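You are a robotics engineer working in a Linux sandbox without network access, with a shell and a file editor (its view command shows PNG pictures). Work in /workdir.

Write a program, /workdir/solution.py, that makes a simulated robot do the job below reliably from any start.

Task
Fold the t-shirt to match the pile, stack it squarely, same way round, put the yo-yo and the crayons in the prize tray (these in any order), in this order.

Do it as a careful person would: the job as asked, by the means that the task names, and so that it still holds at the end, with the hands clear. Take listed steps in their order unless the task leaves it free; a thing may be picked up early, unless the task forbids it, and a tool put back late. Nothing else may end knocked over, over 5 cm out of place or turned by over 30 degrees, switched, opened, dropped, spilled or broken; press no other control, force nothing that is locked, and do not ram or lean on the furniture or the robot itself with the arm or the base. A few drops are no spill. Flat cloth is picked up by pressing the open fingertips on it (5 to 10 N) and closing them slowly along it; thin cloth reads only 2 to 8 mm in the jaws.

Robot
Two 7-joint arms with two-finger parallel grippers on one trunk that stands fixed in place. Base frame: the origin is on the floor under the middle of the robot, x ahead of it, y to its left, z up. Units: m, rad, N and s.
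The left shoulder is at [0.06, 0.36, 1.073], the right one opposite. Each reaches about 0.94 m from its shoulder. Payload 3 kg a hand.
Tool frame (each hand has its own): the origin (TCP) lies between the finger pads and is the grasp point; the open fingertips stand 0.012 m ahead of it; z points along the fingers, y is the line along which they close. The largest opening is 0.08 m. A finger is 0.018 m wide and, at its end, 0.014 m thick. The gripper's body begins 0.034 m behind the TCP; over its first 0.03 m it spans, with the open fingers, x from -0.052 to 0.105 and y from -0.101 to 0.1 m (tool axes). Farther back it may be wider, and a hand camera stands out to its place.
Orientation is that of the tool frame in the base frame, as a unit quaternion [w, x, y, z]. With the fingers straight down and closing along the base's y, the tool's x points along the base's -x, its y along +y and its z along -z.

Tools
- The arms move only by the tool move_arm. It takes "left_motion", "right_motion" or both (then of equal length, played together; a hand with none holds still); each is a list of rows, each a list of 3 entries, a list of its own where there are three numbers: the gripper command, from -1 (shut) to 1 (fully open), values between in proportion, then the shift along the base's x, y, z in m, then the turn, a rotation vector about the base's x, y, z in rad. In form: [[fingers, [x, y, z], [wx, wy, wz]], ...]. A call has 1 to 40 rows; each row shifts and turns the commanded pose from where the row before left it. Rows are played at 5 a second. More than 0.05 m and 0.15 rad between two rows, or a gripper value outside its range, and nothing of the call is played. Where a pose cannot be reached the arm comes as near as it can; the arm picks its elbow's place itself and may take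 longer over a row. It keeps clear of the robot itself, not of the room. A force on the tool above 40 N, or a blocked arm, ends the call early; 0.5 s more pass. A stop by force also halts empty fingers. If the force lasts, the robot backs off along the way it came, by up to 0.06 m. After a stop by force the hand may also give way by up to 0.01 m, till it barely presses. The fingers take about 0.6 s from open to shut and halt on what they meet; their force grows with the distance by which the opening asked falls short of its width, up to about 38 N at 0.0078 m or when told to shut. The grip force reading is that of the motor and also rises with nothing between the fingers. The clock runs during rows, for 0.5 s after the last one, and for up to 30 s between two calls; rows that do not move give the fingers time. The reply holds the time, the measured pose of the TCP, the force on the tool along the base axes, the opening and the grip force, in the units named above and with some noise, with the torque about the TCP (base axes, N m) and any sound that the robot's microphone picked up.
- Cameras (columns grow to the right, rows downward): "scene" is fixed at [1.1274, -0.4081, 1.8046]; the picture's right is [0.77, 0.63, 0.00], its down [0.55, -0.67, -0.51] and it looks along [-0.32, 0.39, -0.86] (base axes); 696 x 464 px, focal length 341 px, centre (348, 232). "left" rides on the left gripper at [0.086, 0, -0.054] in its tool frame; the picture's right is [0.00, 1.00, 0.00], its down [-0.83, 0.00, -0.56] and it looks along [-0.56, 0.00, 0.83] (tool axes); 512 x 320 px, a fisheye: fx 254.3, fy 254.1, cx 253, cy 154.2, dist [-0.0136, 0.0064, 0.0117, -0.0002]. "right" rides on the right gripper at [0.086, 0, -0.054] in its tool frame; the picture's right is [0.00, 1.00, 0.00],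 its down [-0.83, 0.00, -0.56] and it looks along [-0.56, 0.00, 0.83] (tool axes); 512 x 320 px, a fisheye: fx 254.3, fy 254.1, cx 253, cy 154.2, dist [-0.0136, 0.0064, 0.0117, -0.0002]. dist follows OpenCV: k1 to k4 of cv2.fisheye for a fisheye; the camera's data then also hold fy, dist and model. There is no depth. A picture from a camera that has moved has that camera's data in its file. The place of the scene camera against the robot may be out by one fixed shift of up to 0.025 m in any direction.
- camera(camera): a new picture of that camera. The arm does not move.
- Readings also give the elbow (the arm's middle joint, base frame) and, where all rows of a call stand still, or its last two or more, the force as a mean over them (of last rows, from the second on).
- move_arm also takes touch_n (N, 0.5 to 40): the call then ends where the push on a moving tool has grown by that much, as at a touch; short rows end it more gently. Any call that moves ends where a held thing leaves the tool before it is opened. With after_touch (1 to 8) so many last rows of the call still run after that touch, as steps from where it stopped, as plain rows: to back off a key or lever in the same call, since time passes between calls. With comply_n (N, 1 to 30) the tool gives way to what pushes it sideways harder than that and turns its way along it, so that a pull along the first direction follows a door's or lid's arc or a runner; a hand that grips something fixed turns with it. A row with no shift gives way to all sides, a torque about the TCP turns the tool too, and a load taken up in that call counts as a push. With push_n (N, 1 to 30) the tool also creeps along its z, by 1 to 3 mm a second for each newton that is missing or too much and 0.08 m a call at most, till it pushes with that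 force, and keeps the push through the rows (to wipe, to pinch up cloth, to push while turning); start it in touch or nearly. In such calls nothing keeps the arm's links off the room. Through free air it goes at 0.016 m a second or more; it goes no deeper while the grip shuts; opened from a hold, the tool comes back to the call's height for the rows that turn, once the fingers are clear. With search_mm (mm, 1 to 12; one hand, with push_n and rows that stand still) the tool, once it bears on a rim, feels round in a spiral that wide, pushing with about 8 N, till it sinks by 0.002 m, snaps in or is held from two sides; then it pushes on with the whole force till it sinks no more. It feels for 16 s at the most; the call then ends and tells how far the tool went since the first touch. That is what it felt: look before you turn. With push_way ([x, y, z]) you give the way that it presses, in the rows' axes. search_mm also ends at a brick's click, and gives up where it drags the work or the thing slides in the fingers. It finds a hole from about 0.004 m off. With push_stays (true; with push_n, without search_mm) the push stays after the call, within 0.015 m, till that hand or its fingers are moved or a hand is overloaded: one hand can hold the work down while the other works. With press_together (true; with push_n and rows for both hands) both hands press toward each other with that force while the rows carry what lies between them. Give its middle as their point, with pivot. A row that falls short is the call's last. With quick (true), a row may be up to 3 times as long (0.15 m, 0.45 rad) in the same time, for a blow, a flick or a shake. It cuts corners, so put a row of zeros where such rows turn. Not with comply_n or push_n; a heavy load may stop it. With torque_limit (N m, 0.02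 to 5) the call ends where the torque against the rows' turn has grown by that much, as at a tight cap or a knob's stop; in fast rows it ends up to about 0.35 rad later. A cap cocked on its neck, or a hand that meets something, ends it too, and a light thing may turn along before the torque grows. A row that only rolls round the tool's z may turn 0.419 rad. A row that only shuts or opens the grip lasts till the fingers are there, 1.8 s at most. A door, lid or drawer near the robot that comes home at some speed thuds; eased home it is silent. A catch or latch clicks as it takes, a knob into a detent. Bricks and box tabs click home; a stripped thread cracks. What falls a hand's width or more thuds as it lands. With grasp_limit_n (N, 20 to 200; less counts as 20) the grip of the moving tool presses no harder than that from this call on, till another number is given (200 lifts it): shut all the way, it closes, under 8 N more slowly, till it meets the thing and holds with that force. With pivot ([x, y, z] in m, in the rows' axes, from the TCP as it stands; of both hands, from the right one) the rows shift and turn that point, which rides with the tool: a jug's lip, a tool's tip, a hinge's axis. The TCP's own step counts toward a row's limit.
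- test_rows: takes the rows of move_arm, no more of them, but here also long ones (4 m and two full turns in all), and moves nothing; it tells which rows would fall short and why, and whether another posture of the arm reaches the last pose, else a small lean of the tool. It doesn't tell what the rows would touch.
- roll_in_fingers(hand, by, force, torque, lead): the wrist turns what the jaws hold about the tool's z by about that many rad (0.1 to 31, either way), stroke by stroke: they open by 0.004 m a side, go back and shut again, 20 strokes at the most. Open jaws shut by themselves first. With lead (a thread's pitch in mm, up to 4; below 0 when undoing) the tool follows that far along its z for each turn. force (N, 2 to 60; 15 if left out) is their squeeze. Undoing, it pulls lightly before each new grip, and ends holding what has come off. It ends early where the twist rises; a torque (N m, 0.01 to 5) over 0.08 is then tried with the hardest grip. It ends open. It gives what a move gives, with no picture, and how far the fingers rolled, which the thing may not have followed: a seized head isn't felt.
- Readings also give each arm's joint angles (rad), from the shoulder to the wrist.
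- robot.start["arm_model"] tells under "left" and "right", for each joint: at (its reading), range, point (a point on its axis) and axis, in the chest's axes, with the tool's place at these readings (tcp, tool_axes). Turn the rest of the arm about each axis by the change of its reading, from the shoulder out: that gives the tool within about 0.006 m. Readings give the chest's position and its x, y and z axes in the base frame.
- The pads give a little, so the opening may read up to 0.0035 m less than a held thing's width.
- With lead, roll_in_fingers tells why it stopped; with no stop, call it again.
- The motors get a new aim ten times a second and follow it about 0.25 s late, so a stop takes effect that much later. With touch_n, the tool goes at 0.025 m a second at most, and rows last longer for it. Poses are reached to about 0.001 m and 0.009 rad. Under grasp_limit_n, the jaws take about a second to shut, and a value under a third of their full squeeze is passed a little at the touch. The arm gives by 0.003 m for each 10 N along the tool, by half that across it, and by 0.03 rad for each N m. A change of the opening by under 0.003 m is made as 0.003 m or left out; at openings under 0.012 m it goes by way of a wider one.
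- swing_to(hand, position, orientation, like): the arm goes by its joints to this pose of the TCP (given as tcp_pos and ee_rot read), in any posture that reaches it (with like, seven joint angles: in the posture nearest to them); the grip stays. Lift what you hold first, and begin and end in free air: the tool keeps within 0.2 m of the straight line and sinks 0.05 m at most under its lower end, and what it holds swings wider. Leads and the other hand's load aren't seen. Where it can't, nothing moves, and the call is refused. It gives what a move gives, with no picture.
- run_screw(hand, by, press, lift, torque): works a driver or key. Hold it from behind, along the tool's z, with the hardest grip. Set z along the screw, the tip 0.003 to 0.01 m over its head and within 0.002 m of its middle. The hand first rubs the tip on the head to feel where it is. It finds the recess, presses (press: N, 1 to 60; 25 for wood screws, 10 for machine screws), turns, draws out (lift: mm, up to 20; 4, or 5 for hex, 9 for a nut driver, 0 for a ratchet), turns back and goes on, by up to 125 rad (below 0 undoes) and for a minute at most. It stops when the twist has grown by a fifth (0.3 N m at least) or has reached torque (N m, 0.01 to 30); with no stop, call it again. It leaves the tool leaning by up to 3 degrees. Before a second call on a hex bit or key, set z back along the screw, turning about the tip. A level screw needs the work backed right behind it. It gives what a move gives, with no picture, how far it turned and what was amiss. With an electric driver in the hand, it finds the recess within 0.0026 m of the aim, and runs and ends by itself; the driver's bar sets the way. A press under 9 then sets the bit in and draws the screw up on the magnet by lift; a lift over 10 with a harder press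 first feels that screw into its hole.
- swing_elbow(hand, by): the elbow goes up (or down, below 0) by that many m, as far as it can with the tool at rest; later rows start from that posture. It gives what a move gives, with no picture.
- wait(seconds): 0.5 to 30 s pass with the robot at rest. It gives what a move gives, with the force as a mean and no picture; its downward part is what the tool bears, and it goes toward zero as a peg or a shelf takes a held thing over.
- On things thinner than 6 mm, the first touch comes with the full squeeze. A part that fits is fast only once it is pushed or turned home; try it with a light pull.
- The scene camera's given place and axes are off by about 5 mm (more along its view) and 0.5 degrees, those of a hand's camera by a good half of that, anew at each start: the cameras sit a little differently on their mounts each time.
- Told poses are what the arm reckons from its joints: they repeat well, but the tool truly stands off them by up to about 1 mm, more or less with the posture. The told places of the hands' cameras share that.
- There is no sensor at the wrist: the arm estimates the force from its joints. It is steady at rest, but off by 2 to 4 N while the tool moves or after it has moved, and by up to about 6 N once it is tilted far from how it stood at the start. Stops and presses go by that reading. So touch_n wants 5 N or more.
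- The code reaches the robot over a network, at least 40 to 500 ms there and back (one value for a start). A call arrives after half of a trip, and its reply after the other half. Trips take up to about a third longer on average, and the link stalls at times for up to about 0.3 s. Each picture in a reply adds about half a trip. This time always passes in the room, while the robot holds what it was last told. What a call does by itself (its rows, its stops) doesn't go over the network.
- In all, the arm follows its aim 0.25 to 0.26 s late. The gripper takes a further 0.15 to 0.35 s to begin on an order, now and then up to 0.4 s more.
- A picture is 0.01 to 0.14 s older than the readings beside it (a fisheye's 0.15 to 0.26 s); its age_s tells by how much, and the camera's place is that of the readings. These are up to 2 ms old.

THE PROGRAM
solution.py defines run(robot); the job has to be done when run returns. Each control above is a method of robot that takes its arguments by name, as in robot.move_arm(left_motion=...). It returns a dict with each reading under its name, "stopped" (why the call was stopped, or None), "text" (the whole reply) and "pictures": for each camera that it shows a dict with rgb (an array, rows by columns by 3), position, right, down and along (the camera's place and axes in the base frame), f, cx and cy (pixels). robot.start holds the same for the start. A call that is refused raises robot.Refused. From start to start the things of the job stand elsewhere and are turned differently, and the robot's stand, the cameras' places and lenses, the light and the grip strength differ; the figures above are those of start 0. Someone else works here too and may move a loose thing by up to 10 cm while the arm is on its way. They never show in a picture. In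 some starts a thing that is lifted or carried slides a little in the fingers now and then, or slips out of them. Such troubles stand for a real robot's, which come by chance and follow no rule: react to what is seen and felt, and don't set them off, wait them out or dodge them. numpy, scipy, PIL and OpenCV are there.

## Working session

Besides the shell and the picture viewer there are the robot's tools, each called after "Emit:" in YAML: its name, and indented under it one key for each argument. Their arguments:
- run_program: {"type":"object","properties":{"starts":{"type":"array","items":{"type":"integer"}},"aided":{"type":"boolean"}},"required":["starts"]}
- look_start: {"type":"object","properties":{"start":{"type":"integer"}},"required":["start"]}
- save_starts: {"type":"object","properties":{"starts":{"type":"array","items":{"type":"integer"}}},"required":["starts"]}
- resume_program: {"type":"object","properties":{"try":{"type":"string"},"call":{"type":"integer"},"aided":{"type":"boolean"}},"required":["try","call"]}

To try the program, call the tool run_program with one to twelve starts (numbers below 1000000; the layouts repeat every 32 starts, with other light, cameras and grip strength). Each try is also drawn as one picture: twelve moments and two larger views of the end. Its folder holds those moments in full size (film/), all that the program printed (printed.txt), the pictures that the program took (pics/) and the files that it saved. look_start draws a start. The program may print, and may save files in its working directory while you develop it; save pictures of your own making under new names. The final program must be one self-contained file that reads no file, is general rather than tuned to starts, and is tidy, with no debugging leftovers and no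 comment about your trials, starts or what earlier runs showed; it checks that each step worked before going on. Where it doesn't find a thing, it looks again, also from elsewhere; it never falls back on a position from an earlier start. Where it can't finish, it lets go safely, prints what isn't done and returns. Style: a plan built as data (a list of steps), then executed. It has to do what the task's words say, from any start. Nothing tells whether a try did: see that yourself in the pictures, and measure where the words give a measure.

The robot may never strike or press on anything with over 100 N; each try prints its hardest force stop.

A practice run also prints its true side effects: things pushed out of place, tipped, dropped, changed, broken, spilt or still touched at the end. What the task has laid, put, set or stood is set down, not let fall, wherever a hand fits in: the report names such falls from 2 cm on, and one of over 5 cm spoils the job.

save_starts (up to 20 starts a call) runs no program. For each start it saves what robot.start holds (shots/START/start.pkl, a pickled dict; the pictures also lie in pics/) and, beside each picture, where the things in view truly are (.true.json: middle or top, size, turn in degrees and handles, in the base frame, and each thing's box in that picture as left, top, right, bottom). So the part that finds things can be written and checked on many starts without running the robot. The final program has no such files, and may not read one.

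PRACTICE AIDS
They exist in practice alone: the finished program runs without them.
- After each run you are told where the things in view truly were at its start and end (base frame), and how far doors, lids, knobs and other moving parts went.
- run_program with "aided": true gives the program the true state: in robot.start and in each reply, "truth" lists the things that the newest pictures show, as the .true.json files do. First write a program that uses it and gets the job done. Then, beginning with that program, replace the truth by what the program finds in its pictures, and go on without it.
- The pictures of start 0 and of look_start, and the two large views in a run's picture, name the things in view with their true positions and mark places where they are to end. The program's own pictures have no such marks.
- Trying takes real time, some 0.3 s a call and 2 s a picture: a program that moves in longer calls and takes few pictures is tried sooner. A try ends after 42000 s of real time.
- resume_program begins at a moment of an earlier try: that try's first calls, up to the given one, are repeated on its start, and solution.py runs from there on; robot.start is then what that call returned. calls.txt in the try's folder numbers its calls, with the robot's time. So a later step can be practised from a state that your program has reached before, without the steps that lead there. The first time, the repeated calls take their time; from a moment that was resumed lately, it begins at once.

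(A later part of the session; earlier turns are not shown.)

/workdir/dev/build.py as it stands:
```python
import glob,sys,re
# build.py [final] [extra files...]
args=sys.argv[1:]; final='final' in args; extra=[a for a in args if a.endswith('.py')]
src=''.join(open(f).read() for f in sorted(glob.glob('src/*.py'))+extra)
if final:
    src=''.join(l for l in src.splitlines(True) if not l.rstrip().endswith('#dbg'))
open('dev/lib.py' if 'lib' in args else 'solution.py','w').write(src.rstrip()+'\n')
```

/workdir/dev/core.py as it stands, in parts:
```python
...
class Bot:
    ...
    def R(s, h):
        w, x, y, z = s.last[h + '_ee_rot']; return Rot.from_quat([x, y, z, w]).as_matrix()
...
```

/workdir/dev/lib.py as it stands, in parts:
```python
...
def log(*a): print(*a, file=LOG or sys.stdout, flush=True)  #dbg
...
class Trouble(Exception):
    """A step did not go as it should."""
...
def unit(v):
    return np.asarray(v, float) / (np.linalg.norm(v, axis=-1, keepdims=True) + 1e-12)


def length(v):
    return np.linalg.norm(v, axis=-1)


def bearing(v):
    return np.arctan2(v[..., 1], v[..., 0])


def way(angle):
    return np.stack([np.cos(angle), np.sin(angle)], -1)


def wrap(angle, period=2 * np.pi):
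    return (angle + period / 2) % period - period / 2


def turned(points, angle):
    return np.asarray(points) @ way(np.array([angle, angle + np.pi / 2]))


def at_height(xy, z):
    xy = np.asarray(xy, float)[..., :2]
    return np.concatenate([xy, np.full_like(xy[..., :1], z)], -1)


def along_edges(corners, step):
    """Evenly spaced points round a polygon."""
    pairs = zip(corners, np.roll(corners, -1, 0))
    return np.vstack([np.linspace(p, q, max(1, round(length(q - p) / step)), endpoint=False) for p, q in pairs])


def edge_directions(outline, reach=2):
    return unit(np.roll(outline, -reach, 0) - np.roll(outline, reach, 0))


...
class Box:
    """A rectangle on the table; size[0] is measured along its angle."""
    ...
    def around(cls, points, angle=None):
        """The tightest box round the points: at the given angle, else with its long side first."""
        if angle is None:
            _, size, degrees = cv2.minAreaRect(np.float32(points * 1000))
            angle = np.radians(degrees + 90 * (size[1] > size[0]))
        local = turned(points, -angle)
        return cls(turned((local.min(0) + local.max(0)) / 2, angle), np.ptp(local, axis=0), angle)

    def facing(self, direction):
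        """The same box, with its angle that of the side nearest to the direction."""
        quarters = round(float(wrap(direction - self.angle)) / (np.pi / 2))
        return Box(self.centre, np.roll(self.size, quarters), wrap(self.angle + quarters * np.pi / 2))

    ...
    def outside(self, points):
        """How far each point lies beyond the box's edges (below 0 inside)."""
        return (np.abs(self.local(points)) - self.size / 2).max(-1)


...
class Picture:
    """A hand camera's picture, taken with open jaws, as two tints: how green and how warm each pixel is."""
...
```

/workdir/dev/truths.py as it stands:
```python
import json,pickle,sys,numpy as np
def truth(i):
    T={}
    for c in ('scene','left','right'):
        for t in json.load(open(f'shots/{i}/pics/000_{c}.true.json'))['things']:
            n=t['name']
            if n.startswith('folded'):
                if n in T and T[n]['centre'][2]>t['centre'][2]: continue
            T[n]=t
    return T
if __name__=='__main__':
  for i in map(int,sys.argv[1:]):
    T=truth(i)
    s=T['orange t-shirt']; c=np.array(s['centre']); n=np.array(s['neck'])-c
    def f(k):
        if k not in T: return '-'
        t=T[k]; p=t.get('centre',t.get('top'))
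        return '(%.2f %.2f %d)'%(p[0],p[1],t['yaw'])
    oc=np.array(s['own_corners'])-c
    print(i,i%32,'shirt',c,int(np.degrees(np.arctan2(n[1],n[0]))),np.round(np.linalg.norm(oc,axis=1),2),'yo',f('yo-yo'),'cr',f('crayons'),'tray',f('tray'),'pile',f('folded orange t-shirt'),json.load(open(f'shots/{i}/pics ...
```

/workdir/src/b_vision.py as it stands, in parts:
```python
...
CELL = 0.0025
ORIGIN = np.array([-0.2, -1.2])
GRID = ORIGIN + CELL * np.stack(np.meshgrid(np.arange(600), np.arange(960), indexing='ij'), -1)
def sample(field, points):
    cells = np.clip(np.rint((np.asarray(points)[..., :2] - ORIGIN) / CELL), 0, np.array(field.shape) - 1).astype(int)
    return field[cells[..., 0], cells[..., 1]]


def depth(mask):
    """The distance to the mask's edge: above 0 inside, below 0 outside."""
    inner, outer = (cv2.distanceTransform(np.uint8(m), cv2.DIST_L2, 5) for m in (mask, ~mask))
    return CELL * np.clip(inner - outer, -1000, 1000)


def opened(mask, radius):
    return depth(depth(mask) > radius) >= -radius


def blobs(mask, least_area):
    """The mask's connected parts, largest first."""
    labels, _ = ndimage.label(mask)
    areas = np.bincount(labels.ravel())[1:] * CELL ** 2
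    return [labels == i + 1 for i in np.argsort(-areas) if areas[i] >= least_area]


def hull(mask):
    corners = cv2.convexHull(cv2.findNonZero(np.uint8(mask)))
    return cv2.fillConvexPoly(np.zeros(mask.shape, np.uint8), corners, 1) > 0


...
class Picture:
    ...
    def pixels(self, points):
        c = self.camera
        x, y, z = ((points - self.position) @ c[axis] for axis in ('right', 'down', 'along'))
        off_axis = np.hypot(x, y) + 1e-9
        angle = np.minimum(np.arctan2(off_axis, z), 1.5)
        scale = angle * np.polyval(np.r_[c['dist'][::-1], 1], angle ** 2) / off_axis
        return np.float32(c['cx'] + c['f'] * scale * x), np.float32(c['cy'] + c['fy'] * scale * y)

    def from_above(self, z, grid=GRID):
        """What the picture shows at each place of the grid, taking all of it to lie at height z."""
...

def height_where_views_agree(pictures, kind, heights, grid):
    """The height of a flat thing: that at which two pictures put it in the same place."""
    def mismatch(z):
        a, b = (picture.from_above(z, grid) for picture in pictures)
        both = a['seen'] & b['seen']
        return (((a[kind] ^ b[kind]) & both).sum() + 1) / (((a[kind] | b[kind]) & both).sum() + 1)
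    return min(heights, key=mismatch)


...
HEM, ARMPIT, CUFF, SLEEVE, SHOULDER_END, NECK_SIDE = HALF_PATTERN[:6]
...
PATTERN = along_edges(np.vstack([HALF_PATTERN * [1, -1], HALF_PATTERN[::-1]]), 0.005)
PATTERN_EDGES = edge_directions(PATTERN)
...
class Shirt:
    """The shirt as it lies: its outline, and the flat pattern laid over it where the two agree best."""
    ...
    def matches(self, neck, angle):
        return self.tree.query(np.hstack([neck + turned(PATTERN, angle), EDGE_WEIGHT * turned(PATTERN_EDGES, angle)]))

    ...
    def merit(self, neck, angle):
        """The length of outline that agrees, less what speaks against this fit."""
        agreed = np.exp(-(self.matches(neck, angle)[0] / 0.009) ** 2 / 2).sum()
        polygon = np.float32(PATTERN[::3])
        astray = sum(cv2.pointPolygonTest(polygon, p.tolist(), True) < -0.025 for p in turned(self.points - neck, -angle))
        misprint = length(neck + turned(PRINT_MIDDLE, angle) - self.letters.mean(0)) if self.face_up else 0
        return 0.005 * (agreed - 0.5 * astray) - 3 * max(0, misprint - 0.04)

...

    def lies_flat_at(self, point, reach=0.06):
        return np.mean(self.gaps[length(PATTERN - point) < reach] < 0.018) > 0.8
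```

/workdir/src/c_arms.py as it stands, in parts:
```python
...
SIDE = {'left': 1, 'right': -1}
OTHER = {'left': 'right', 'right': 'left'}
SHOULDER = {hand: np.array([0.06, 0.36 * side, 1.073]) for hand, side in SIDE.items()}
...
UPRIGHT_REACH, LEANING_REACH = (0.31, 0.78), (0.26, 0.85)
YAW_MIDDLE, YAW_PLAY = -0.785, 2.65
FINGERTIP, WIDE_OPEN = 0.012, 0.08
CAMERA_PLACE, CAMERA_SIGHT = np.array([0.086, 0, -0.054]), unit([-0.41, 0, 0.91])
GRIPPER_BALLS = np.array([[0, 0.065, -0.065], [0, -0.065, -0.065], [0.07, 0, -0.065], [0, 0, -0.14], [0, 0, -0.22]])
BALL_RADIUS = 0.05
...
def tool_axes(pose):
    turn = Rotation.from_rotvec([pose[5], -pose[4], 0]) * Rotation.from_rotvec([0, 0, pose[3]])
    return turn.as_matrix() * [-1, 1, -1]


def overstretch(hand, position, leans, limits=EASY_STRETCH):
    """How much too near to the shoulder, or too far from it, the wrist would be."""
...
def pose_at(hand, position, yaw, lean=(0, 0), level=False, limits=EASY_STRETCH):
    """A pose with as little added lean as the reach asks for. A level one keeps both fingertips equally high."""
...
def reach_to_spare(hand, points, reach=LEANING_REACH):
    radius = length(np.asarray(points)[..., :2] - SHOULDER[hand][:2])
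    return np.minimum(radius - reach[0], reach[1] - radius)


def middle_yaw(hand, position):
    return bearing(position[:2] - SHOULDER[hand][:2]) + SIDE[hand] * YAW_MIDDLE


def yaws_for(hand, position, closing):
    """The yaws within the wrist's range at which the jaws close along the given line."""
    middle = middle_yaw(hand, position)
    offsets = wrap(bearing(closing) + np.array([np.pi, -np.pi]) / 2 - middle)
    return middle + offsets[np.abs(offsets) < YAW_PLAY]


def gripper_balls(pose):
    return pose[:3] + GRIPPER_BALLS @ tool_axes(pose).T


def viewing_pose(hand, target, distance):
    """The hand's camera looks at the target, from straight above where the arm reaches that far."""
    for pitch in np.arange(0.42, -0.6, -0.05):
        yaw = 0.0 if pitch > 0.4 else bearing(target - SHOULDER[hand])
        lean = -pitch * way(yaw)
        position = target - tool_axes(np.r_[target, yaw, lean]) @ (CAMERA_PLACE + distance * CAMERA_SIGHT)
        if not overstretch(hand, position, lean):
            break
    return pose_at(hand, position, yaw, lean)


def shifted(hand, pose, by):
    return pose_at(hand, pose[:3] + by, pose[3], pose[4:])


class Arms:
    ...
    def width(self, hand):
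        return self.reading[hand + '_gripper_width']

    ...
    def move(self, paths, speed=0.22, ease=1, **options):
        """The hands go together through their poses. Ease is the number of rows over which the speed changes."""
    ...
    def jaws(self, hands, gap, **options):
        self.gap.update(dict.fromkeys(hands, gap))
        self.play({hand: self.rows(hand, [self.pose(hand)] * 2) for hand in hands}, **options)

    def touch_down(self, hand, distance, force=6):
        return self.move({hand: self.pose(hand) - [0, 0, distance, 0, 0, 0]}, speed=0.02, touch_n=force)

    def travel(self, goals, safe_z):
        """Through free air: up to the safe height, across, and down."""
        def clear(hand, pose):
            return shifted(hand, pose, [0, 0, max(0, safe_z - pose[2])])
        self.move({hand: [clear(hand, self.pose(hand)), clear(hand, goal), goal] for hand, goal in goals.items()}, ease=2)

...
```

```bash
cd /workdir && python3 - <<'E'
s=open('src/c_arms.py').read()
s=s.replace("unit([-0.41, 0, 0.91])","unit([-0.36, 0, 0.93])").replace("np.arange(0.42, -0.6, -0.05)","np.arange(0.37, -0.6, -0.05)").replace("pitch > 0.4 else","pitch > 0.35 else")
open('src/c_arms.py','w').write(s)
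E
cat > src/d_table.py <<'E'
# ---------------------------------------------------------------- what is on the table

TOYS = ('yo-yo', 'crayons')
HEIGHT = {'yo-yo': 0.032, 'crayons': 0.02, 'tray': 0.03}
LEAST_AREA = {'yo-yo': 0.0012, 'crayons': 0.0015, 'tray': 0.01, 'cloth': 0.012}
LOOKOUT = {hand: np.array([0.52, 0.36 * side, 1.33, 0, -0.42, 0]) for hand, side in SIDE.items()}


def things_in(view, kind, region):
    """The blobs of one kind within a region, with their prints and highlights filled in."""
    mask = view[kind] & region
    if kind != 'cloth':
        mask = ~opened(~opened(mask, CELL), 0.012)
    return blobs(opened(ndimage.binary_fill_holes(mask), 1.5 * CELL), LEAST_AREA[kind])


def wholly_seen(blob, view):
    return view['seen'][depth(blob) > -0.008].all()


def gripper_skin(gap):
    """Points on the fingers and on the gripper's body, in the tool's axes."""
    fingers = product((-0.011, 0.011), np.outer((1, -1), (gap / 2, gap / 2 + 0.016)).ravel(), (FINGERTIP,))
    body = product(np.linspace(-0.052, 0.105, 12), np.linspace(-0.1, 0.1, 11), (-0.034, -0.1))
    return np.array([*fingers, *body])


class Table:
    """The table top and the things on it, from pictures taken high above it."""

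    def __init__(self, pictures, z):
        self.z = z
        views = [picture.from_above(z) for picture in pictures]
        bare = np.any([part for view in views for part in blobs(opened(view['table'], 0.01), 0.1)[:1]], 0)
        if not np.any(bare):
            raise Trouble('no table in sight')
        self.top = hull(bare)
        self.things = {}
        for picture in pictures:
            self.note(picture, picture.from_above(z + 0.02))
        known = np.any([view[kind] for view in views for kind in LEAST_AREA], 0)
        unknown = self.top & ~bare & ~known & np.any([view['seen'] for view in views], 0)
        self.fixtures = np.any([np.zeros_like(bare), *blobs(opened(unknown, 0.025), 0.015)], 0)
        self.from_edge, self.from_fixtures = depth(self.top), -depth(self.fixtures)
        self.pile_height = 0.06

    def note(self, picture, view):
        """Keeps, for each thing, the sighting from most nearly above it."""
        found = {kind: blob for kind in HEIGHT for blob in things_in(view, kind, self.top)[:1]}
        for blob in things_in(view, 'cloth', self.top)[:2]:
            square = blob.sum() * CELL ** 2 > 0.85 * Box.around(GRID[blob]).size.prod()
            found['pile' if square else 'shirt'] = blob
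        for name, blob in found.items():
            box = Box.around(GRID[blob])
            box.slant = length(box.centre - picture.position[:2]) + (not wholly_seen(blob, view))
            if name not in self.things or box.slant < self.things[name].slant:
                self.things[name] = box

    def room(self, points, ignore=()):
        """How far each point is from the table's edge and from the things on it."""
        gaps = [box.outside(points) for name, box in self.things.items() if name != 'shirt' and name not in ignore]
        return np.min([sample(self.from_edge, points), sample(self.from_fixtures, points), *gaps], 0)

    def relief(self, points, ignore=()):
        """How high things stand at each point."""
        heights = [np.clip(4 * (0.006 - sample(self.from_fixtures, points)), 0, 0.35)]
        for name, height in {**HEIGHT, 'pile': self.pile_height}.items():
            if name in self.things and name not in ignore:
                beyond = self.things[name].outside(points[..., :2])
                heights.append(height * ((beyond < 0.003) & ((beyond > -0.008) | (name != 'tray'))))
        return np.max(heights, 0)

    def clash(self, pose, gap, ignore=()):
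        """How deep the gripper would stand in things."""
        skin = pose[:3] + gripper_skin(gap) @ tool_axes(pose).T
        heights = self.relief(skin, ignore)
        return np.max((self.z + heights - skin[:, 2]) * (heights > 0), initial=0)

    def best_site(self, cloth, holds, angles, near, ignore=()):
        """Where a piece of work fits: the cloth's points on free table, each hold (hand, point, reach) within reach.

        Returns the misfit, and the place and angle of the work's axes. The angles come in order of preference."""
        origins = GRID[::6, ::6][self.from_edge[::6, ::6] > -0.1]
        sites = []
        for angle in angles:
            cramped = np.maximum(0.025 - self.room(origins[:, None] + turned(cloth, angle), ignore), 0)
            misfit = cramped.max(1) + 3 * cramped.mean(1)
            misfit += 0.02 * length(origins + turned(cloth.mean(0), angle) - near) + 0.02 * abs(angle - angles[0])
            for hand, point, reach in holds:
                places = origins + turned(point, angle)
                spare = reach_to_spare(hand, places, reach)
                misfit += 5 * np.maximum(0.01 - spare, 0) + 0.15 * np.maximum(0.07 - spare, 0)
                misfit += 2 * np.maximum(0.08 - sample(self.from_fixtures, places), 0)
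            sites.append((misfit.min(), origins[misfit.argmin()], angle))
        return min(sites, key=lambda site: site[0])


def angles_about(angle, play, step=0.15):
    return angle + np.array(sorted(np.arange(-round(play / step), round(play / step) + 1) * step, key=abs))


E
cat > src/e_work.py <<'E'
# ---------------------------------------------------------------- looking and handling

PINCH_GAP, PINCH_FORCE = 0.035, 25
HELD_WIDTH = 0.0008
SWING_ROWS = 6
# A lay keeps the hanging cloth slanting, so that its lower edge trails. Per waypoint: the way still to go and the
# height, each as a share of the hanging length plus a distance.
LAY = np.array([[1.0, 0.035, 1.0, 0.03], [0.74, 0.012, 0.87, 0.012], [0.37, 0.012, 0.58, 0.012],
                [0.09, 0.012, 0.24, 0.014], [0.0, 0.006, 0.0, 0.045]])


@dataclass
class Grip:
    """Where a hand pinches the cloth and along which line its jaws close; where it goes then, and by what turn."""
    place: np.ndarray
    closing: np.ndarray
    goal: np.ndarray
    turn: float = 0.0


class Worker:
    def __init__(self, robot):
        self.arms, self.table = Arms(robot), None

    # ---- looking

    def look(self, target, distance, hand=None):
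        """A picture from above the target. Unless a hand is named, the nearer one looks and the other makes room."""
        target = at_height(target, self.table.z)
        goals = {}
        if hand is None:
            hand = 'left' if target[1] > 0 else 'right'
            goals[OTHER[hand]] = LOOKOUT[OTHER[hand]]
        goals[hand] = viewing_pose(hand, target, distance)
        self.arms.travel(goals, self.table.z + 0.14)
        return self.arms.picture(hand)

    def survey(self):
        self.arms.travel(LOOKOUT, 1.15)
        pictures = [self.arms.picture(hand) for hand in SIDE]
        z = height_where_views_agree(pictures, 'table', np.arange(0.55, 0.95, 0.005), GRID[::4, ::4])
        self.table = Table(pictures, z)
        extent = Box.around(GRID[self.table.top]).facing(0)
        for ahead, aside in ((0.1, 0.22), (-0.15, 0.3), (0.25, 0.1)):
            for side in SIDE.values():
                pictures.append(self.look(extent.place(extent.size * [ahead, aside * side]), 0.6))
            self.table = Table(pictures, z)
            missing = {'shirt', 'pile', *HEIGHT} - set(self.table.things)
            log('survey', z, self.table.things)  #dbg
            if not missing:
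                return
        raise Trouble('not found: ' + ', '.join(sorted(missing)))

    def feel_height(self, place, guess):
        """Touches down with shut fingers and returns the height of what they met."""
        hand = max(SIDE, key=lambda h: reach_to_spare(h, place, UPRIGHT_REACH))
        above = pose_at(hand, at_height(place, guess + FINGERTIP + 0.04), bearing(place - SHOULDER[hand][:2]), level=True)
        self.arms.travel({hand: above}, guess + 0.14)
        if not self.arms.touch_down(hand, 0.1):
            raise Trouble('felt nothing to touch')
        pose = self.arms.pose(hand)
        self.arms.move({hand: above})
        return pose[2] - fingertip_drop(pose)

    def feel_table(self):
        places = GRID[::8, ::8].reshape(-1, 2)
        spare = np.max([reach_to_spare(hand, places, UPRIGHT_REACH) for hand in SIDE], 0)
        room = np.minimum(self.table.room(places), self.table.things['shirt'].outside(places))
        self.table.z = self.feel_height(places[np.minimum(spare, room).argmax()], self.table.z)
        log('table z', self.table.z)  #dbg

    def shirt_in(self, picture):
        table = self.table
        view = picture.from_above(table.z + 0.004)
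        eye = picture.position
        toward_eye = (eye[:2] - GRID) * table.pile_height / (eye[2] - table.z)
        pile = np.minimum(*(table.things['pile'].outside(places) for places in (GRID, GRID + toward_eye))) < 0.012
        region = (table.from_edge > -0.05) & ~pile
        found = things_in(view, 'cloth', region)
        if not found:
            return None
        shirt = Shirt(found[0], view, ~view['seen'] | ~region)
        table.things['shirt'] = Box.around(shirt.outline)
        draw(self, picture, shirt)  #dbg
        return shirt

    def see_shirt(self):
        target = self.table.things['shirt'].centre
        for _ in range(3):
            shirt = self.shirt_in(self.look(target, 0.6))
            if shirt and length(self.table.things['shirt'].centre - target) < (0.15 if shirt.true_edge.all() else 0.03):
                break
            target = self.table.things['shirt'].centre if shirt else GRID[self.table.top].mean(0)
        if not shirt:
            raise Trouble('the shirt is not in sight')
        return shirt

    # ---- handling cloth

    def pinch_poses(self, grips, z):
        """The poses in which the hands best pinch the cloth and carry it to its goal."""
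        def choices(hand, grip):
            for skew in angles_about(0, 1.5, 0.3):
                for yaw in yaws_for(hand, grip.place, turned(grip.closing, skew)):
                    start = pose_at(hand, at_height(grip.place, z + 0.015), yaw, level=True)
                    end = pose_at(hand, at_height(grip.goal, z + 0.025), yaw + grip.turn, level=True)
                    twist = max(abs(pose[3] - middle_yaw(hand, pose)) for pose in (start, end))
                    cost = abs(skew) + 0.1 * twist + 20 * max(0, twist - YAW_PLAY) + 0.5 * length(start[4:])
                    for pose in (start, end):
                        cost += 150 * overstretch(hand, pose[:3], pose[4:]) + 100 * self.table.clash(pose, PINCH_GAP)
                    yield cost, start, end

        def total(picks):
            cost = sum(pick[0] for pick in picks)
            for poses in zip(*(pick[1:] for pick in picks)):
                if len(poses) == 2:
                    apart = length(gripper_balls(poses[0])[:, None] - gripper_balls(poses[1])).min()
                    cost += 30 * max(0, 2 * BALL_RADIUS + 0.1 - apart)
            return cost
        best = min(product(*(list(choices(hand, grip)) for hand, grip in grips.items())), key=total)
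        log('   pinch cost', total(best))  #dbg
        return {hand: pick[1] for hand, pick in zip(grips, best)}

    def pinch(self, poses, gap=PINCH_GAP):
        """Presses the open fingertips on the cloth and shuts them."""
        arms = self.arms
        arms.gap.update(dict.fromkeys(poses, gap))
        arms.travel({hand: shifted(hand, pose, [0, 0, 0.04]) for hand, pose in poses.items()}, self.table.z + 0.14)
        arms.move({hand: pose + [0, 0, 0.012, 0, 0, 0] for hand, pose in poses.items()}, speed=0.06)
        for hand in poses:
            arms.touch_down(hand, 0.028)
        arms.jaws(poses, 0, grasp_limit_n=PINCH_FORCE)
        self.check_held(poses)

    def check_held(self, hands):
        for hand in hands:
            if self.arms.width(hand) < HELD_WIDTH:
                raise Trouble(f'the {hand} hand holds no cloth')

    def let_go(self, hands, stroke=(0, 0)):
        """Opens the jaws a little and strokes the pinched pleat over as they leave."""
        self.arms.jaws(hands, 0.022)
        poses = {hand: self.arms.pose(hand) for hand in hands}
        self.arms.move({hand: [shifted(hand, pose, at_height(stroke, up)) for up in (0.006, 0.05)]
                        for hand, pose in poses.items()}, speed=0.12)

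    def lift_and_lay(self, grips, hanging, direction, set_down=True):
        """Lifts the pinched cloth till it hangs free and lays it out, trailing behind the hands."""
        arms, z = self.arms, self.table.z
        starts = {hand: arms.pose(hand) for hand in grips}
        lays = {}
        for hand, grip in grips.items():
            to_go, heights = (LAY[:, [0, 2]] * hanging[hand] + LAY[:, [1, 3]]).T
            lays[hand] = [pose_at(hand, at_height(grip.goal - direction * back, z + up), starts[hand][3] + grip.turn)
                          for back, up in zip(to_go, heights)]
        before, after = (np.mean([p[:2] for p in poses], 0) for poses in (starts.values(), [lay[0] for lay in lays.values()]))

        def on_the_way(hand, across, up):
            start, top, turn = starts[hand], lays[hand][0], grips[hand].turn
            offset = (1 - across) * (start[:2] - before) + across * turned(top[:2] - after, -turn)
            place = before + across * (after - before) + turned(offset, across * turn)
            return pose_at(hand, at_height(place, start[2] + up * (top[2] - start[2])), start[3] + across * turn)
        shares = ((0.02, 0.25), (0.2, 0.65), (0.45, 0.9), (0.7, 1.0), (1.0, 1.0))
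        arms.move({hand: [on_the_way(hand, *share) for share in shares] for hand in grips}, ease=SWING_ROWS)
        self.check_held(grips)
        snap(self)  #dbg
        arms.move({hand: lay[1:] for hand, lay in lays.items()}, ease=SWING_ROWS - 1)
        self.check_held(grips)
        if set_down:
            arms.move({hand: pose_at(hand, at_height(grip.goal, z + 0.022), lays[hand][-1][3], level=True)
                       for hand, grip in grips.items()}, speed=0.06)


def fingertip_drop(pose):
    """How far the lowest edge of the fingertips is below the tool's centre."""
    tilt = length(pose[4:])
    return FINGERTIP * np.cos(tilt) + 0.009 * np.sin(tilt)


def snap(w):  #dbg
    p = w.arms.robot.camera(camera='scene')['pictures']['scene']; w.arms.calls += 1; w.arms.shots += 1; cv2.imwrite('s%03d.png' % w.arms.shots, p['rgb'][..., ::-1])  #dbg
def draw(w, picture, shirt=None, marks=(), z=0.004, centre=None, size=(300, 240), tag=''):  #dbg
    im = cv2.remap(np.ascontiguousarray(picture.rgb[..., ::-1]), *picture.pixels(at_height(GRID, w.table.z + z)), cv2.INTER_LINEAR)  #dbg
    px = lambda p: tuple(np.rint((p - ORIGIN) / CELL).astype(int)[::-1].tolist())  #dbg
    if shirt:  #dbg
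        centre = w.table.things['shirt'].centre; tag += ' %.2f' % shirt.merit(shirt.neck, shirt.angle)  #dbg
        for p, g in list(zip(shirt.place(PATTERN), shirt.gaps))[::2]: cv2.circle(im, px(p), 0, (255, 0, 0) if g < 0.018 else (0, 0, 255), -1)  #dbg
    for p in marks: cv2.circle(im, px(p), 0, (255, 255, 255), -1)  #dbg
    im = cv2.getRectSubPix(im, size, tuple(map(float, px(centre))))[::-1, ::-1].copy()  #dbg
    cv2.putText(im, tag, (2, size[1] - 4), 0, 0.4, (0, 255, 255), 1); cv2.imwrite('o%03d.png' % w.arms.shots, im)  #dbg
E
cat > src/f_fold.py <<'E'
# ---------------------------------------------------------------- spreading and folding the shirt

INSET = 0.018
RECOGNISED = 0.6


def corners_of(shirt):
    """The outline's corners: for each its place, the way it points and how sharp it is (0 to 1)."""
    outline = shirt.outline
    pointing = (unit(outline - np.roll(outline, 7, 0)) + unit(outline - np.roll(outline, -7, 0))) / 2
    sharpness = (pointing * turned(edge_directions(outline, 7), -np.pi / 2)).sum(1)
    peaks = (sharpness == ndimage.maximum_filter1d(sharpness, 9, mode='wrap')) & (sharpness > 0.1)
    peaks &= ndimage.minimum_filter1d(shirt.true_edge, 5, mode='wrap')
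    return list(zip(outline[peaks], unit(pointing[peaks]), sharpness[peaks]))


def shoulder_point(y):
    """The pattern's place just inside the shoulder seam at that distance from the middle line."""
    return np.array([np.interp(abs(y), *np.array([NECK_SIDE, SHOULDER_END]).T[::-1]) - INSET, y])


class Folder(Worker):
    def table_axis(self):
        return Box.around(GRID[self.table.top]).facing(np.pi / 2).angle

    def draw_out(self, shirt):
        """Lifts the heap by a corner and lays it out long. The hand keeps hold; returns which one it is."""
        def promise(corner):
            place, _, sharpness = corner
            spare = max(reach_to_spare(hand, place) for hand in SIDE)
            return length(place - shirt.middle) + 0.15 * sharpness + 10 * min(0, spare, self.table.room(place))
        tip, pointing, _ = max(corners_of(shirt), key=promise)
        place = tip - INSET * pointing
        hand = 'left' if reach_to_spare('left', place) > min(0, reach_to_spare('right', place)) else 'right'
        hanging = length(SLEEVE - HEM * [1, -1]) - 0.01
        cloth = along_edges(np.array([[0, 0], [-0.3, 0.1], [-hanging, 0.08], [-hanging, -0.08], [-0.3, -0.1]]), 0.04)
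        holds = [(hand, [0, 0], LEANING_REACH), (hand, [-hanging - 0.035, 0], UPRIGHT_REACH),
                 (OTHER[hand], [0.08 - hanging, 0.08], UPRIGHT_REACH), (OTHER[hand], [0.08 - hanging, -0.08], UPRIGHT_REACH)]
        heading = self.table_axis() + np.pi * (hand == 'right')
        misfit, goal, heading = self.table.best_site(cloth, holds, angles_about(heading, 0.6), shirt.middle)
        log('draw_out', hand, place, misfit, goal, heading)  #dbg
        grips = {hand: Grip(place, turned(pointing, np.pi / 2), goal, wrap(heading - bearing(pointing)) + self.twist)}
        self.pinch(self.pinch_poses(grips, self.table.z), 0.045)
        self.lift_and_lay(grips, {hand: hanging}, way(heading), set_down=False)
        return hand, way(heading)

    def open_out(self, shirt):
        """Takes a corner and then the one that hangs lowest from it, and lays the shirt out between the two."""
        first, direction = self.draw_out(shirt)
        second, held = OTHER[first], self.arms.pose(first)[:2]
        shirt = self.shirt_in(self.look(held - 0.42 * direction, 0.45, second))
        if not shirt:
            raise Trouble('the shirt is not in sight')
        tip, pointing, _ = max(corners_of(shirt), key=lambda corner: length(corner[0] - held) + 0.15 * corner[2])
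        place = tip - 0.022 * pointing
        span = length(place - held) - 0.005
        hanging = 0.37
        ends = {hand: np.array([0, side * span / 2]) for hand, side in SIDE.items()}
        cloth = along_edges(np.array([ends['left'], ends['right'], [0.3, -0.15], [0.3, 0.15]]), 0.04)
        holds = [(hand, end + [back, 0], LEANING_REACH) for hand, end in ends.items() for back in (0, hanging + 0.035)]
        misfit, origin, angle = self.table.best_site(cloth, holds, angles_about(self.table_axis() - np.pi / 2, 0.45), shirt.middle)
        log('open_out', place, span, misfit, origin, angle)  #dbg
        turn = wrap(angle + SIDE[first] * np.pi / 2 - bearing(held - place))
        grips = {hand: Grip(at, turned(pointing, np.pi / 2), origin + turned(ends[hand], angle), turn)
                 for hand, at in ((first, held), (second, place))}
        self.pinch(self.pinch_poses({second: grips[second]}, self.table.z), 0.04)
        self.lift_and_lay(grips, dict.fromkeys(SIDE, hanging), -way(angle))
        self.let_go(grips, -0.015 * way(angle))
        self.table.things['shirt'].centre = origin + 0.18 * way(angle)

    def plan_lay(self, shirt, points, face_up, then):
        """Plans to take the shirt by two points of one side of its pattern and to lay it flat with the given face up.

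        `then` are the two places (by the collar, by the hem) that the hands have to reach afterwards."""
        side = np.sign(points[0][1])
        flip = np.array([1, 1 if face_up == shirt.face_up else -1])
        places = [shirt.spot(point) for point in points]
        hanging = [abs(point[1]) + SLEEVE[1] - PINCH_GAP / 2 for point in points]
        cloth = PATTERN[::8].copy()
        cloth[:, 1] = side * np.minimum(side * cloth[:, 1], abs(points[1][1]))
        plans = []
        for hands in (('left', 'right'), ('right', 'left')):
            holds = []
            for hand, point, hang, later in zip(hands, points, hanging, then):
                holds += [(hand, point * flip, UPRIGHT_REACH), (hand, later * flip, UPRIGHT_REACH),
                          (hand, (point - [0, side * (hang + 0.05)]) * flip, LEANING_REACH)]
            heading = self.table_axis() + np.pi * (hands[0] == 'right')
            misfit, neck, angle = self.table.best_site(cloth * flip, holds, angles_about(heading, 0.6), shirt.middle)
            misfit += sum(10 * max(0, -reach_to_spare(hand, place)) for hand, place in zip(hands, places))
            misfit += 10 * max(0, SIDE[hands[0]] * (places[1] - places[0])[1] - 0.05)
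            direction = turned([0, side * flip[1]], angle)
            goals = [neck + turned(point * flip, angle) - direction * PINCH_GAP / 2 for point in points]
            turn = wrap(bearing(goals[0] - goals[1]) - bearing(places[0] - places[1]))
            grips = {hand: Grip(place, way(shirt.angle + np.pi / 2), goal, turn) for hand, place, goal in zip(hands, places, goals)}
            plans.append((misfit, grips, dict(zip(hands, hanging)), direction))
            log('plan_lay', hands, misfit, neck, angle, direction)  #dbg
        return min(plans, key=lambda plan: plan[0])

    def lay(self, grips, hanging, direction):
        self.pinch(self.pinch_poses(grips, self.table.z))
        self.lift_and_lay(grips, hanging, direction)
        self.let_go(grips, 0.02 * direction)
        self.table.things['shirt'].centre = np.mean([grip.goal for grip in grips.values()], 0) - 0.17 * direction

    def fold_over(self, places, hinge, inward, rise=0.6, closing=None, end_height=0.028):
        """Swings the cloth, pinched at the places, over the line through the hinge toward `inward`."""
        radii = {hand: (hinge - place) @ inward - PINCH_GAP / 2 for hand, place in places.items()}
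        grips = {hand: Grip(place, inward if closing is None else closing, place + inward * (2 * radii[hand] + PINCH_GAP / 2 - 0.004))
                 for hand, place in places.items()}
        poses = self.pinch_poses(grips, self.table.z)
        self.pinch(poses)

        def on_arc(hand, angle):
            grip, share = grips[hand], (1 - np.cos(angle)) / 2
            z = self.table.z + 0.016 + (end_height - 0.016) * share + rise * radii[hand] * np.sin(angle)
            return pose_at(hand, at_height(grip.place + share * (grip.goal - grip.place), z), poses[hand][3], level=True)
        self.arms.move({hand: [on_arc(hand, angle) for angle in np.linspace(0, np.pi, 9)[1:]] for hand in grips}, speed=0.16, ease=2)
        self.check_held(grips)
        self.let_go(grips, 0.02 * inward)
E
python3 - <<'E'
s=open('/workdir/src/b_vision.py').read()
s=s.replace('''    def lies_flat_at(self, point, reach=0.06):
        return np.mean(self.gaps[length(PATTERN - point) < reach] < 0.018) > 0.8
''','''    def flatness(self, point, reach=0.06):
        """The share of the pattern's edge round that point which the outline shows."""
        return np.mean(self.gaps[length(PATTERN - point) < reach] < 0.02)

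    def spot(self, point):
        """Where a point of the pattern lies, going by the outline next to it."""
        near, neck = length(PATTERN - point) < 0.07, self.neck
        for _ in range(4):
            gaps, nearest = self.matches(neck, self.angle)
            normals, weights = turned(PATTERN_EDGES, self.angle + np.pi / 2), near * np.exp(-(gaps / 0.025) ** 2)
            errors = ((self.points[nearest] - neck - turned(PATTERN, self.angle)) * normals).sum(1)
            neck = neck + np.linalg.solve(normals.T * weights @ normals + 3 * np.eye(2), normals.T @ (weights * errors))
        return neck + turned(point, self.angle)
''')
open('/workdir/src/b_vision.py','w').write(s)
E
cat > dev/e5.py <<'E'


def run(robot):
    try: main(robot)
    except Trouble as e: print('trouble', e); log('trouble', e)
def to_strip(w, k):
    w.twist = (0, 0, np.pi / 2, np.pi)[k % 4]
    w.survey(); w.feel_table(); w.table.pile_height = 0.041
    half = 0.104
    for attempt in range(6):
        s = w.see_shirt(); m = s.merit(s.neck, s.angle)
        F = {sg: (s.flatness(shoulder_point(sg * half), 0.045), s.flatness(HEM * [1, sg], 0.08), s.flatness(np.array([HEM[0], sg * 0.07]), 0.06), s.flatness(SLEEVE * [1, sg], 0.1)) for sg in (1, -1)}
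        log('state', m, s.face_up, F)
        sg = max(F, key=lambda g: min(F[g][:3]) + 0.3 * F[g][3])
        if m > RECOGNISED and s.face_up and min(F[sg][0], F[sg][2]) > 0.75:
            pts = [shoulder_point(sg * half), np.array([HEM[0] + INSET, sg * half])]
            w.lay(*w.plan_lay(s, pts, False, [SLEEVE * [1, -sg], HEM * [1, -sg]])[1:])
            break
        sg = max(F, key=lambda g: min(F[g][:2]))
        if m > RECOGNISED and min(F[sg][:2]) > 0.45:
            pts = [shoulder_point(sg * 0.1), (HEM + [INSET, -0.025]) * [1, sg]]
            w.lay(*w.plan_lay(s, pts, True, [shoulder_point(-sg * half), np.array([HEM[0], -sg * half])])[1:])
        elif attempt < 2: w.open_out(s)
        else: raise Trouble('not open')
    s = w.see_shirt()
    sg = max((1, -1), key=lambda g: s.flatness(SLEEVE * [1, g], 0.1) + s.flatness(HEM * [1, g]))
    pl = sorted([s.spot((SLEEVE + [-0.006, -0.026]) * [1, sg]), s.spot((HEM + [INSET, -0.014]) * [1, sg])], key=lambda p: -p[1])
    w.fold_over(dict(zip(SIDE, pl)), s.place([0, sg * half]), turned([0, -sg], s.angle))
    w.table.things['shirt'].centre = s.place([-0.235, 0])
    w.shirt_in(w.look(w.table.things['shirt'].centre, 0.42))
    pickle.dump((w.table.__dict__ | {'things': {n: (b.centre, b.size, b.angle) for n, b in w.table.things.items()}}, s.neck, s.angle), open('state.pkl', 'wb'))
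def main(robot):
    st = int(os.getcwd().split('start')[-1])
    to_strip(Folder(robot), STARTS.index(st) if st in STARTS else 0)
STARTS = [24, 56, 32, 50, 20, 25, 17, 19, 9, 30, 22, 49]
E
cat > dev/fake.py <<'E'
"""kinematic stand-in that replays saved pictures, to catch coding errors"""
import numpy as np,pickle
from scipy.spatial.transform import Rotation as R
class Fake:
    class Refused(Exception): pass
    def __init__(s,start,pics,zt):
        s.start=pickle.load(open(f'shots/{start}/start.pkl','rb')); s.d=dict(s.start); s.pics=list(pics); s.zt=zt
    def move_arm(s,touch_n=None,grasp_limit_n=None,**kw):
        d=s.d=dict(s.d,stopped=None,text='')
        assert len({len(v) for v in kw.values()})==1
        for k,rows in kw.items():
            h=k[:-7]; p=np.array(d[h+'_tcp_pos']); r=R.from_quat(np.roll(d[h+'_ee_rot'],-1)); assert 1<=len(rows)<=40
            for g,dp,dr in rows:
                assert np.linalg.norm(dp)<=0.05 and np.linalg.norm(dr)<=0.15,(dp,dr)
                p=p+dp; r=R.from_rotvec(dr)*r
                if touch_n and p[2]<s.zt+0.012: p[2]=s.zt+0.012; d['stopped']='touch'; break
            d[h+'_tcp_pos']=p.tolist(); d[h+'_ee_rot']=np.roll(r.as_quat(),1).tolist(); d[h+'_gripper_width']=max(0.003,(g+1)*0.04)
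        d['clock']+=0.7+0.2*len(rows)
        return d
    def camera(s,camera):
        if camera=='scene': return {'pictures':{'scene':s.start['pictures']['scene']}}
        if len(s.pics)>1: f=s.pics.pop(0)
        else: f=s.pics[0]
        return {'pictures':{camera:pickle.load(open('/workdir/'+f,'rb'))}}
E
python3 dev/build.py lib dev/e5.py && mkdir -p tmp/f && cat > dev/t_fake.py <<'E'
import sys,os,time
sys.path.insert(0,'/workdir/dev')
from lib import *
from fake import Fake
a='runs/009_start24/';b='runs/010_start24/'
r=Fake(24,[a+'p001_survey_left.pkl',a+'p002_survey_right.pkl']*2+[a+'p001_survey_left.pkl',b+'p001_cone_right.pkl',b+'p002_diag_right.pkl'],0.737)
os.chdir('tmp/f'); t=time.time()
try: to_strip(Folder(r),0)
except Trouble as e: print(e)
print(time.time()-t)
E
python3 dev/t_fake.py 2>&1 | sed 's/F\[[^]]*\]//g' | cut -c1-250 | head -70
```

```text
  1 travel     t=3.3 r=0 l [ 0.52  0.36  1.33 -0.   -0.42 -0.  ]  w80.0 g0 r [ 0.52 -0.36  1.33 -0.   -0.42 -0.  ]  w80.0 g0  
  2 picture    t=4.2 r=0 l [ 0.52  0.36  1.33 -0.   -0.42 -0.  ]  w80.0 g0  
  3 p001_left
  4 picture    t=5.1 r=0 r [ 0.52 -0.36  1.33 -0.   -0.42 -0.  ]  w80.0 g0  
  5 p002_right
  6 travel     t=7.6 r=1 r [ 0.52 -0.36  1.33 -0.   -0.42 -0.  ]  w80.0 g0 l [ 0.621  0.15   1.265 -0.358 -0.159  0.06 ]  w80.0 g0  
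  7 picture    t=8.5 r=1 l [ 0.621  0.15   1.265 -0.358 -0.159  0.06 ]  w80.0 g0  
  8 p003_left
  9 travel     t=11.0 r=1 l [ 0.52  0.36  1.33 -0.   -0.42  0.  ]  w80.0 g0 r [ 0.652 -0.39   1.265 -0.051 -0.17   0.009]  w80.0 g0  
 10 picture    t=11.9 r=1 r [ 0.652 -0.39   1.265 -0.051 -0.17   0.009]  w80.0 g0  
 11 p004_right
survey 0.7450000000000002 {'yo-yo': Box(centre=array([0.624, 0.149]), size=array([0.048, 0.042]), angle=np.float64(1.5707963267948966)), 'crayons': Box(centre=array([0.555, 0.364]), size=array([0.064, 0.043]), angle=np.float64(2.2455372840013808)), '
 12 travel     t=15.6 r=2 r [ 0.58  -0.1    0.797  0.464  0.    -0.   ]  w80.0 g0  
 13 touch_down t=21.3 r=2 r [ 0.58  -0.1    0.749  0.464  0.    -0.   ]  w80.0 g0 touch 
 14 feel_heigh t=22.4 r=2 r [ 0.58  -0.1    0.797  0.464 -0.    -0.   ]  w80.0 g0  
table z 0.737
 15 travel     t=26.3 r=2 r [ 0.52 -0.36  1.33 -0.   -0.42  0.  ]  w80.0 g0 l [ 0.486  0.227  1.256  0.    -0.37  -0.   ]  w80.0 g0  
 16 picture    t=27.2 r=2 l [ 0.486  0.227  1.256  0.    -0.37  -0.   ]  w80.0 g0  
 17 p005_left
state 0.25392853929395814 False {1: (np.float64(0.0), np.float64(0.0), np.float64(0.4782608695652174), np.float64(0.0)), -1: (np.float64(0.0), np.float64(1.0), np.float64(0.9583333333333334), np.float64(0.0))}
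draw_out left [0.54  0.245] 0.002170216814854191 [0.4  0.42] 1.6345396409241069
   pinch cost 0.18284093280451885
 18 travel     t=33.3 r=2 l [ 0.54   0.245  0.792 -2.848  0.     0.   ]  w45.0 g0  
 19 pinch      t=34.6 r=2 l [ 0.54   0.245  0.764 -2.848 -0.    -0.   ]  w45.0 g0  
 20 touch_down t=36.9 r=2 l [ 0.54   0.245  0.749 -2.848 -0.    -0.   ]  w45.0 g0 touch 
 21 pinch      t=37.8 r=2 l [ 0.54   0.245  0.749 -2.848 -0.    -0.   ]  w3.0 g0  
 22 lift_and_l t=43.9 r=2 l [ 0.437 -0.161  1.315 -1.507  0.053 -0.073]  w3.0 g0  
 24 lift_and_l t=49.4 r=2 l [ 0.4    0.414  0.782 -1.507 -0.     0.   ]  w3.0 g0  
 25 travel     t=52.7 r=2 r [ 0.488 -0.005  1.106  0.    -0.37  -0.   ]  w80.0 g0  
 26 picture    t=53.6 r=2 r [ 0.488 -0.005  1.106  0.    -0.37  -0.   ]  w80.0 g0  
 27 p007_right
open_out [ 0.458 -0.09 ] 0.502707168286128 0.023496840673461285 [ 0.34  -0.075] 0.3637433141292103
   pinch cost 0.0845069798129892
 28 travel     t=57.7 r=3 r [ 0.458 -0.09   0.792  1.516  0.     0.   ]  w40.0 g0  
 29 pinch      t=59.0 r=3 r [ 0.458 -0.09   0.764  1.516 -0.    -0.   ]  w40.0 g0  
 30 touch_down t=61.3 r=3 r [ 0.458 -0.09   0.749  1.516 -0.    -0.   ]  w40.0 g0 touch 
 31 pinch      t=62.2 r=3 r [ 0.458 -0.09   0.749  1.516 -0.    -0.   ]  w3.0 g0  
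 32 lift_and_l t=67.3 r=3 l [ 0.629  0.304  1.137 -1.258  0.    -0.   ]  w3.0 g0 r [ 0.808 -0.166  1.137  1.765  0.184  0.048]  w3.0 g0  
 34 lift_and_l t=71.6 r=3 l [ 0.256  0.162  0.782 -1.258 -0.197  0.199]  w3.0 g0 r [ 0.435 -0.308  0.782  1.765 -0.    -0.   ]  w3.0 g0  
 35 lift_and_l t=72.7 r=3 l [ 0.251  0.16   0.759 -1.258 -0.086  0.266]  w3.0 g0 r [ 0.429 -0.31   0.759  1.765  0.     0.   ]  w3.0 g0  
 36 let_go     t=73.6 r=3 l [ 0.251  0.16   0.759 -1.258 -0.086  0.266]  w22.0 g0 r [ 0.429 -0.31   0.759  1.765  0.     0.   ]  w22.0 g0  
 37 let_go     t=74.9 r=3 l [ 0.237  0.155  0.809 -1.258 -0.138  0.327]  w22.0 g0 r [ 0.415 -0.315  0.809  1.765  0.     0.   ]  w22.0 g0  
 38 travel     t=79.2 r=3 l [ 0.52  0.36  1.33 -0.   -0.42 -0.  ]  w22.0 g0 r [ 0.515 -0.005  1.259  0.662 -0.213 -0.166]  w22.0 g0  
 39 picture    t=80.1 r=3 r [ 0.515 -0.005  1.259  0.662 -0.213 -0.166]  w80.0 g0  
 40 p009_right
state 1.0542911303697102 True {1: (np.float64(1.0), np.float64(0.0), np.float64(0.0), np.float64(1.0)), -1: (np.float64(1.0), np.float64(0.6774193548387096), np.float64(0.6666666666666666), np.float64(1.0))}
plan_lay ('left', 'right') 0.07532479775669886 [0.535 0.21 ] 1.7845396409241068 [0.977 0.212]
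plan_lay ('right', 'left') 2.6308819606240212 [ 0.61  -0.285] 5.2261322945139 [-0.871 -0.491]
   pinch cost 2.2698998130633155
 41 travel     t=85.4 r=4 l [ 0.567  0.027  0.792 -2.367  0.    -0.   ]  w35.0 g0 r [ 0.302 -0.283  0.792  0.775 -0.329 -0.284]  w35.0 g0  
 42 pinch      t=86.7 r=4 l [ 0.567  0.027  0.764 -2.367  0.     0.   ]  w35.0 g0 r [ 0.302 -0.283  0.764  0.775 -0.272 -0.266]  w35.0 g0  
 43 touch_down t=89.0 r=4 l [ 0.567  0.027  0.749 -2.367  0.     0.   ]  w35.0 g0 touch 
 44 touch_down t=91.3 r=4 r [ 0.302 -0.283  0.749  0.775 -0.272 -0.266]  w35.0 g0 touch 
 45 pinch      t=92.2 r=4 l [ 0.567  0.027  0.749 -2.367  0.     0.   ]  w3.0 g0 r [ 0.302 -0.283  0.749  0.775 -0.272 -0.266]  w3.0 g0  
 46 lift_and_l t=97.1 r=4 l [ 0.252  0.106  1.113 -1.336 -0.    -0.   ]  w3.0 g0 r [ 0.338 -0.293  1.159  1.806 -0.     0.   ]  w3.0 g0  
 48 lift_and_l t=101.6 r=4 l [ 0.619  0.186  0.782 -1.336  0.     0.   ]  w3.0 g0 r [ 0.749 -0.204  0.782  1.806 -0.    -0.   ]  w3.0 g0  
 49 lift_and_l t=102.7 r=4 l [ 0.624  0.187  0.759 -1.336 -0.    -0.   ]  w3.0 g0 r [ 0.755 -0.203  0.759  1.806  0.     0.   ]  w3.0 g0  
 50 let_go     t=103.6 r=4 l [ 0.624  0.187  0.759 -1.336 -0.    -0.   ]  w22.0 g0 r [ 0.755 -0.203  0.759  1.806  0.     0.   ]  w22.0 g0  
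 51 let_go     t=104.9 r=4 l [ 0.644  0.191  0.809 -1.336 -0.    -0.   ]  w22.0 g0 r [ 0.775 -0.198  0.809  1.806  0.     0.   ]  w22.0 g0  
 52 travel     t=108.8 r=4 l [ 0.52  0.36  1.33  0.   -0.42 -0.  ]  w22.0 g0 r [ 0.531 -0.039  1.259  0.598 -0.223 -0.152]  w22.0 g0  
 53 picture    t=109.7 r=4 r [ 0.531 -0.039  1.259  0.598 -0.223 -0.152]  w80.0 g0  
 54 p011_right
state 1.0542911303697102 True {1: (np.float64(1.0), np.float64(0.0), np.float64(0.0), np.float64(1.0)), -1: (np.float64(1.0), np.float64(0.6774193548387096), np.float64(0.6666666666666666), np.float64(1.0))}
plan_lay ('left', 'right') 0.07532479775669886 [0.535 0.21 ] 1.7845396409241068 [0.977 0.212]
plan_lay ('right', 'left') 2.6308819606240212 [ 0.61  -0.285] 5.2261322945139 [-0.871 -0.491]
   pinch cost 2.2698998130633155
 55 travel     t=115.0 r=6 l [ 0.567  0.027  0.792 -2.367  0.    -0.   ]  w35.0 g0 r [ 0.302 -0.283  0.792  0.775 -0.329 -0.284]  w35.0 g0  
 56 pinch      t=116.3 r=6 l [ 0.567  0.027  0.764 -2.367 -0.     0.   ]  w35.0 g0 r [ 0.302 -0.283  0.764  0.775 -0.272 -0.266]  w35.0 g0  
 57 touch_down t=118.6 r=6 l [ 0.567  0.027  0.749 -2.367 -0.     0.   ]  w35.0 g0 touch 
 58 touch_down t=120.9 r=6 r [ 0.302 -0.283  0.749  0.775 -0.272 -0.266]  w35.0 g0 touch 
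```

```bash
cd /workdir && ls src dev && cat > dev/t_heap.py <<'E'
import sys,glob,pickle
sys.path.insert(0,'dev')
from lib import *
from truths import truth
px=lambda p:tuple(np.rint((p-ORIGIN)/CELL).astype(int)[::-1].tolist())
ims=[]
for f in sorted(glob.glob('runs/009_*/p001_survey_left.pkl')):
    T=truth(int(f.split('start')[1].split('/')[0])); zt=T['yo-yo']['foot_top_z'][0]
    pic=Picture(pickle.load(open(f,'rb'))); v=pic.from_above(zt+.004)
    B=min(things_in(v,'cloth',v['seen']),key=lambda b:length(GRID[b].mean(0)-T['orange t-shirt']['centre'][:2]))
    s=Shirt(B,v,~v['seen'])
    im=cv2.remap(np.ascontiguousarray(pic.rgb[...,::-1]),*pic.pixels(at_height(GRID,zt)),cv2.INTER_LINEAR)
    for p,d,k in corners_of(s): cv2.line(im,px(p),px(p+d*k*.06),(255,255,255),1)
    print([(round(float(length(p-s.middle)),3),round(float(k),2),int(np.degrees(bearing(p-s.middle)))) for p,d,k in corners_of(s) if length(p-s.middle)>.11])
    ims.append(cv2.resize(cv2.getRectSubPix(im,(160,160),tuple(map(float,px(s.middle))))[::-1,::-1],None,fx=2,fy=2))
cv2.imwrite('tmp/a.png',np.vstack([np.hstack(ims[:4]),np.hstack(ims[4:])]))
E
python3 dev/t_heap.py
```

```text
dev:
base0.py
build.py
core.py
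e1.py
e2.py
e3.py
e4.py
e5.py
fake.py
flat_aided.py
last.sh
lib.py
mont.py
t_fake.py
t_fit.py
tablefit.py
top.py
truths.py

src:
a_head.py
b_vision.py
c_arms.py
d_table.py
e_work.py
f_fold.py
[(0.119, 0.61, -80), (0.115, 0.6, -49), (0.14, 0.8, -1), (0.12, 0.64, 98), (0.141, 0.71, 170)]
[(0.111, 0.52, -146), (0.115, 0.53, -75), (0.112, 0.58, -44), (0.136, 0.78, 2), (0.12, 0.69, 102), (0.139, 0.72, 175)]
[(0.114, 0.49, -81), (0.112, 0.55, -49), (0.136, 0.75, -4), (0.11, 0.4, 68), (0.122, 0.69, 96), (0.139, 0.72, 168)]
[(0.117, 0.56, -68), (0.113, 0.57, -37), (0.137, 0.79, 10), (0.12, 0.68, 108), (0.14, 0.73, -177)]
[(0.116, 0.53, -69), (0.113, 0.57, -39), (0.137, 0.78, 8), (0.121, 0.69, 107), (0.139, 0.73, -179)]
[(0.115, 0.55, -79), (0.112, 0.57, -44), (0.137, 0.79, 0), (0.121, 0.67, 99), (0.14, 0.75, 172)]
[(0.116, 0.55, -66), (0.113, 0.56, -34), (0.138, 0.79, 13), (0.123, 0.68, 111), (0.143, 0.74, -172)]
[(0.116, 0.54, -70), (0.114, 0.56, -36), (0.139, 0.78, 9), (0.123, 0.68, 109), (0.143, 0.73, -177)]
```

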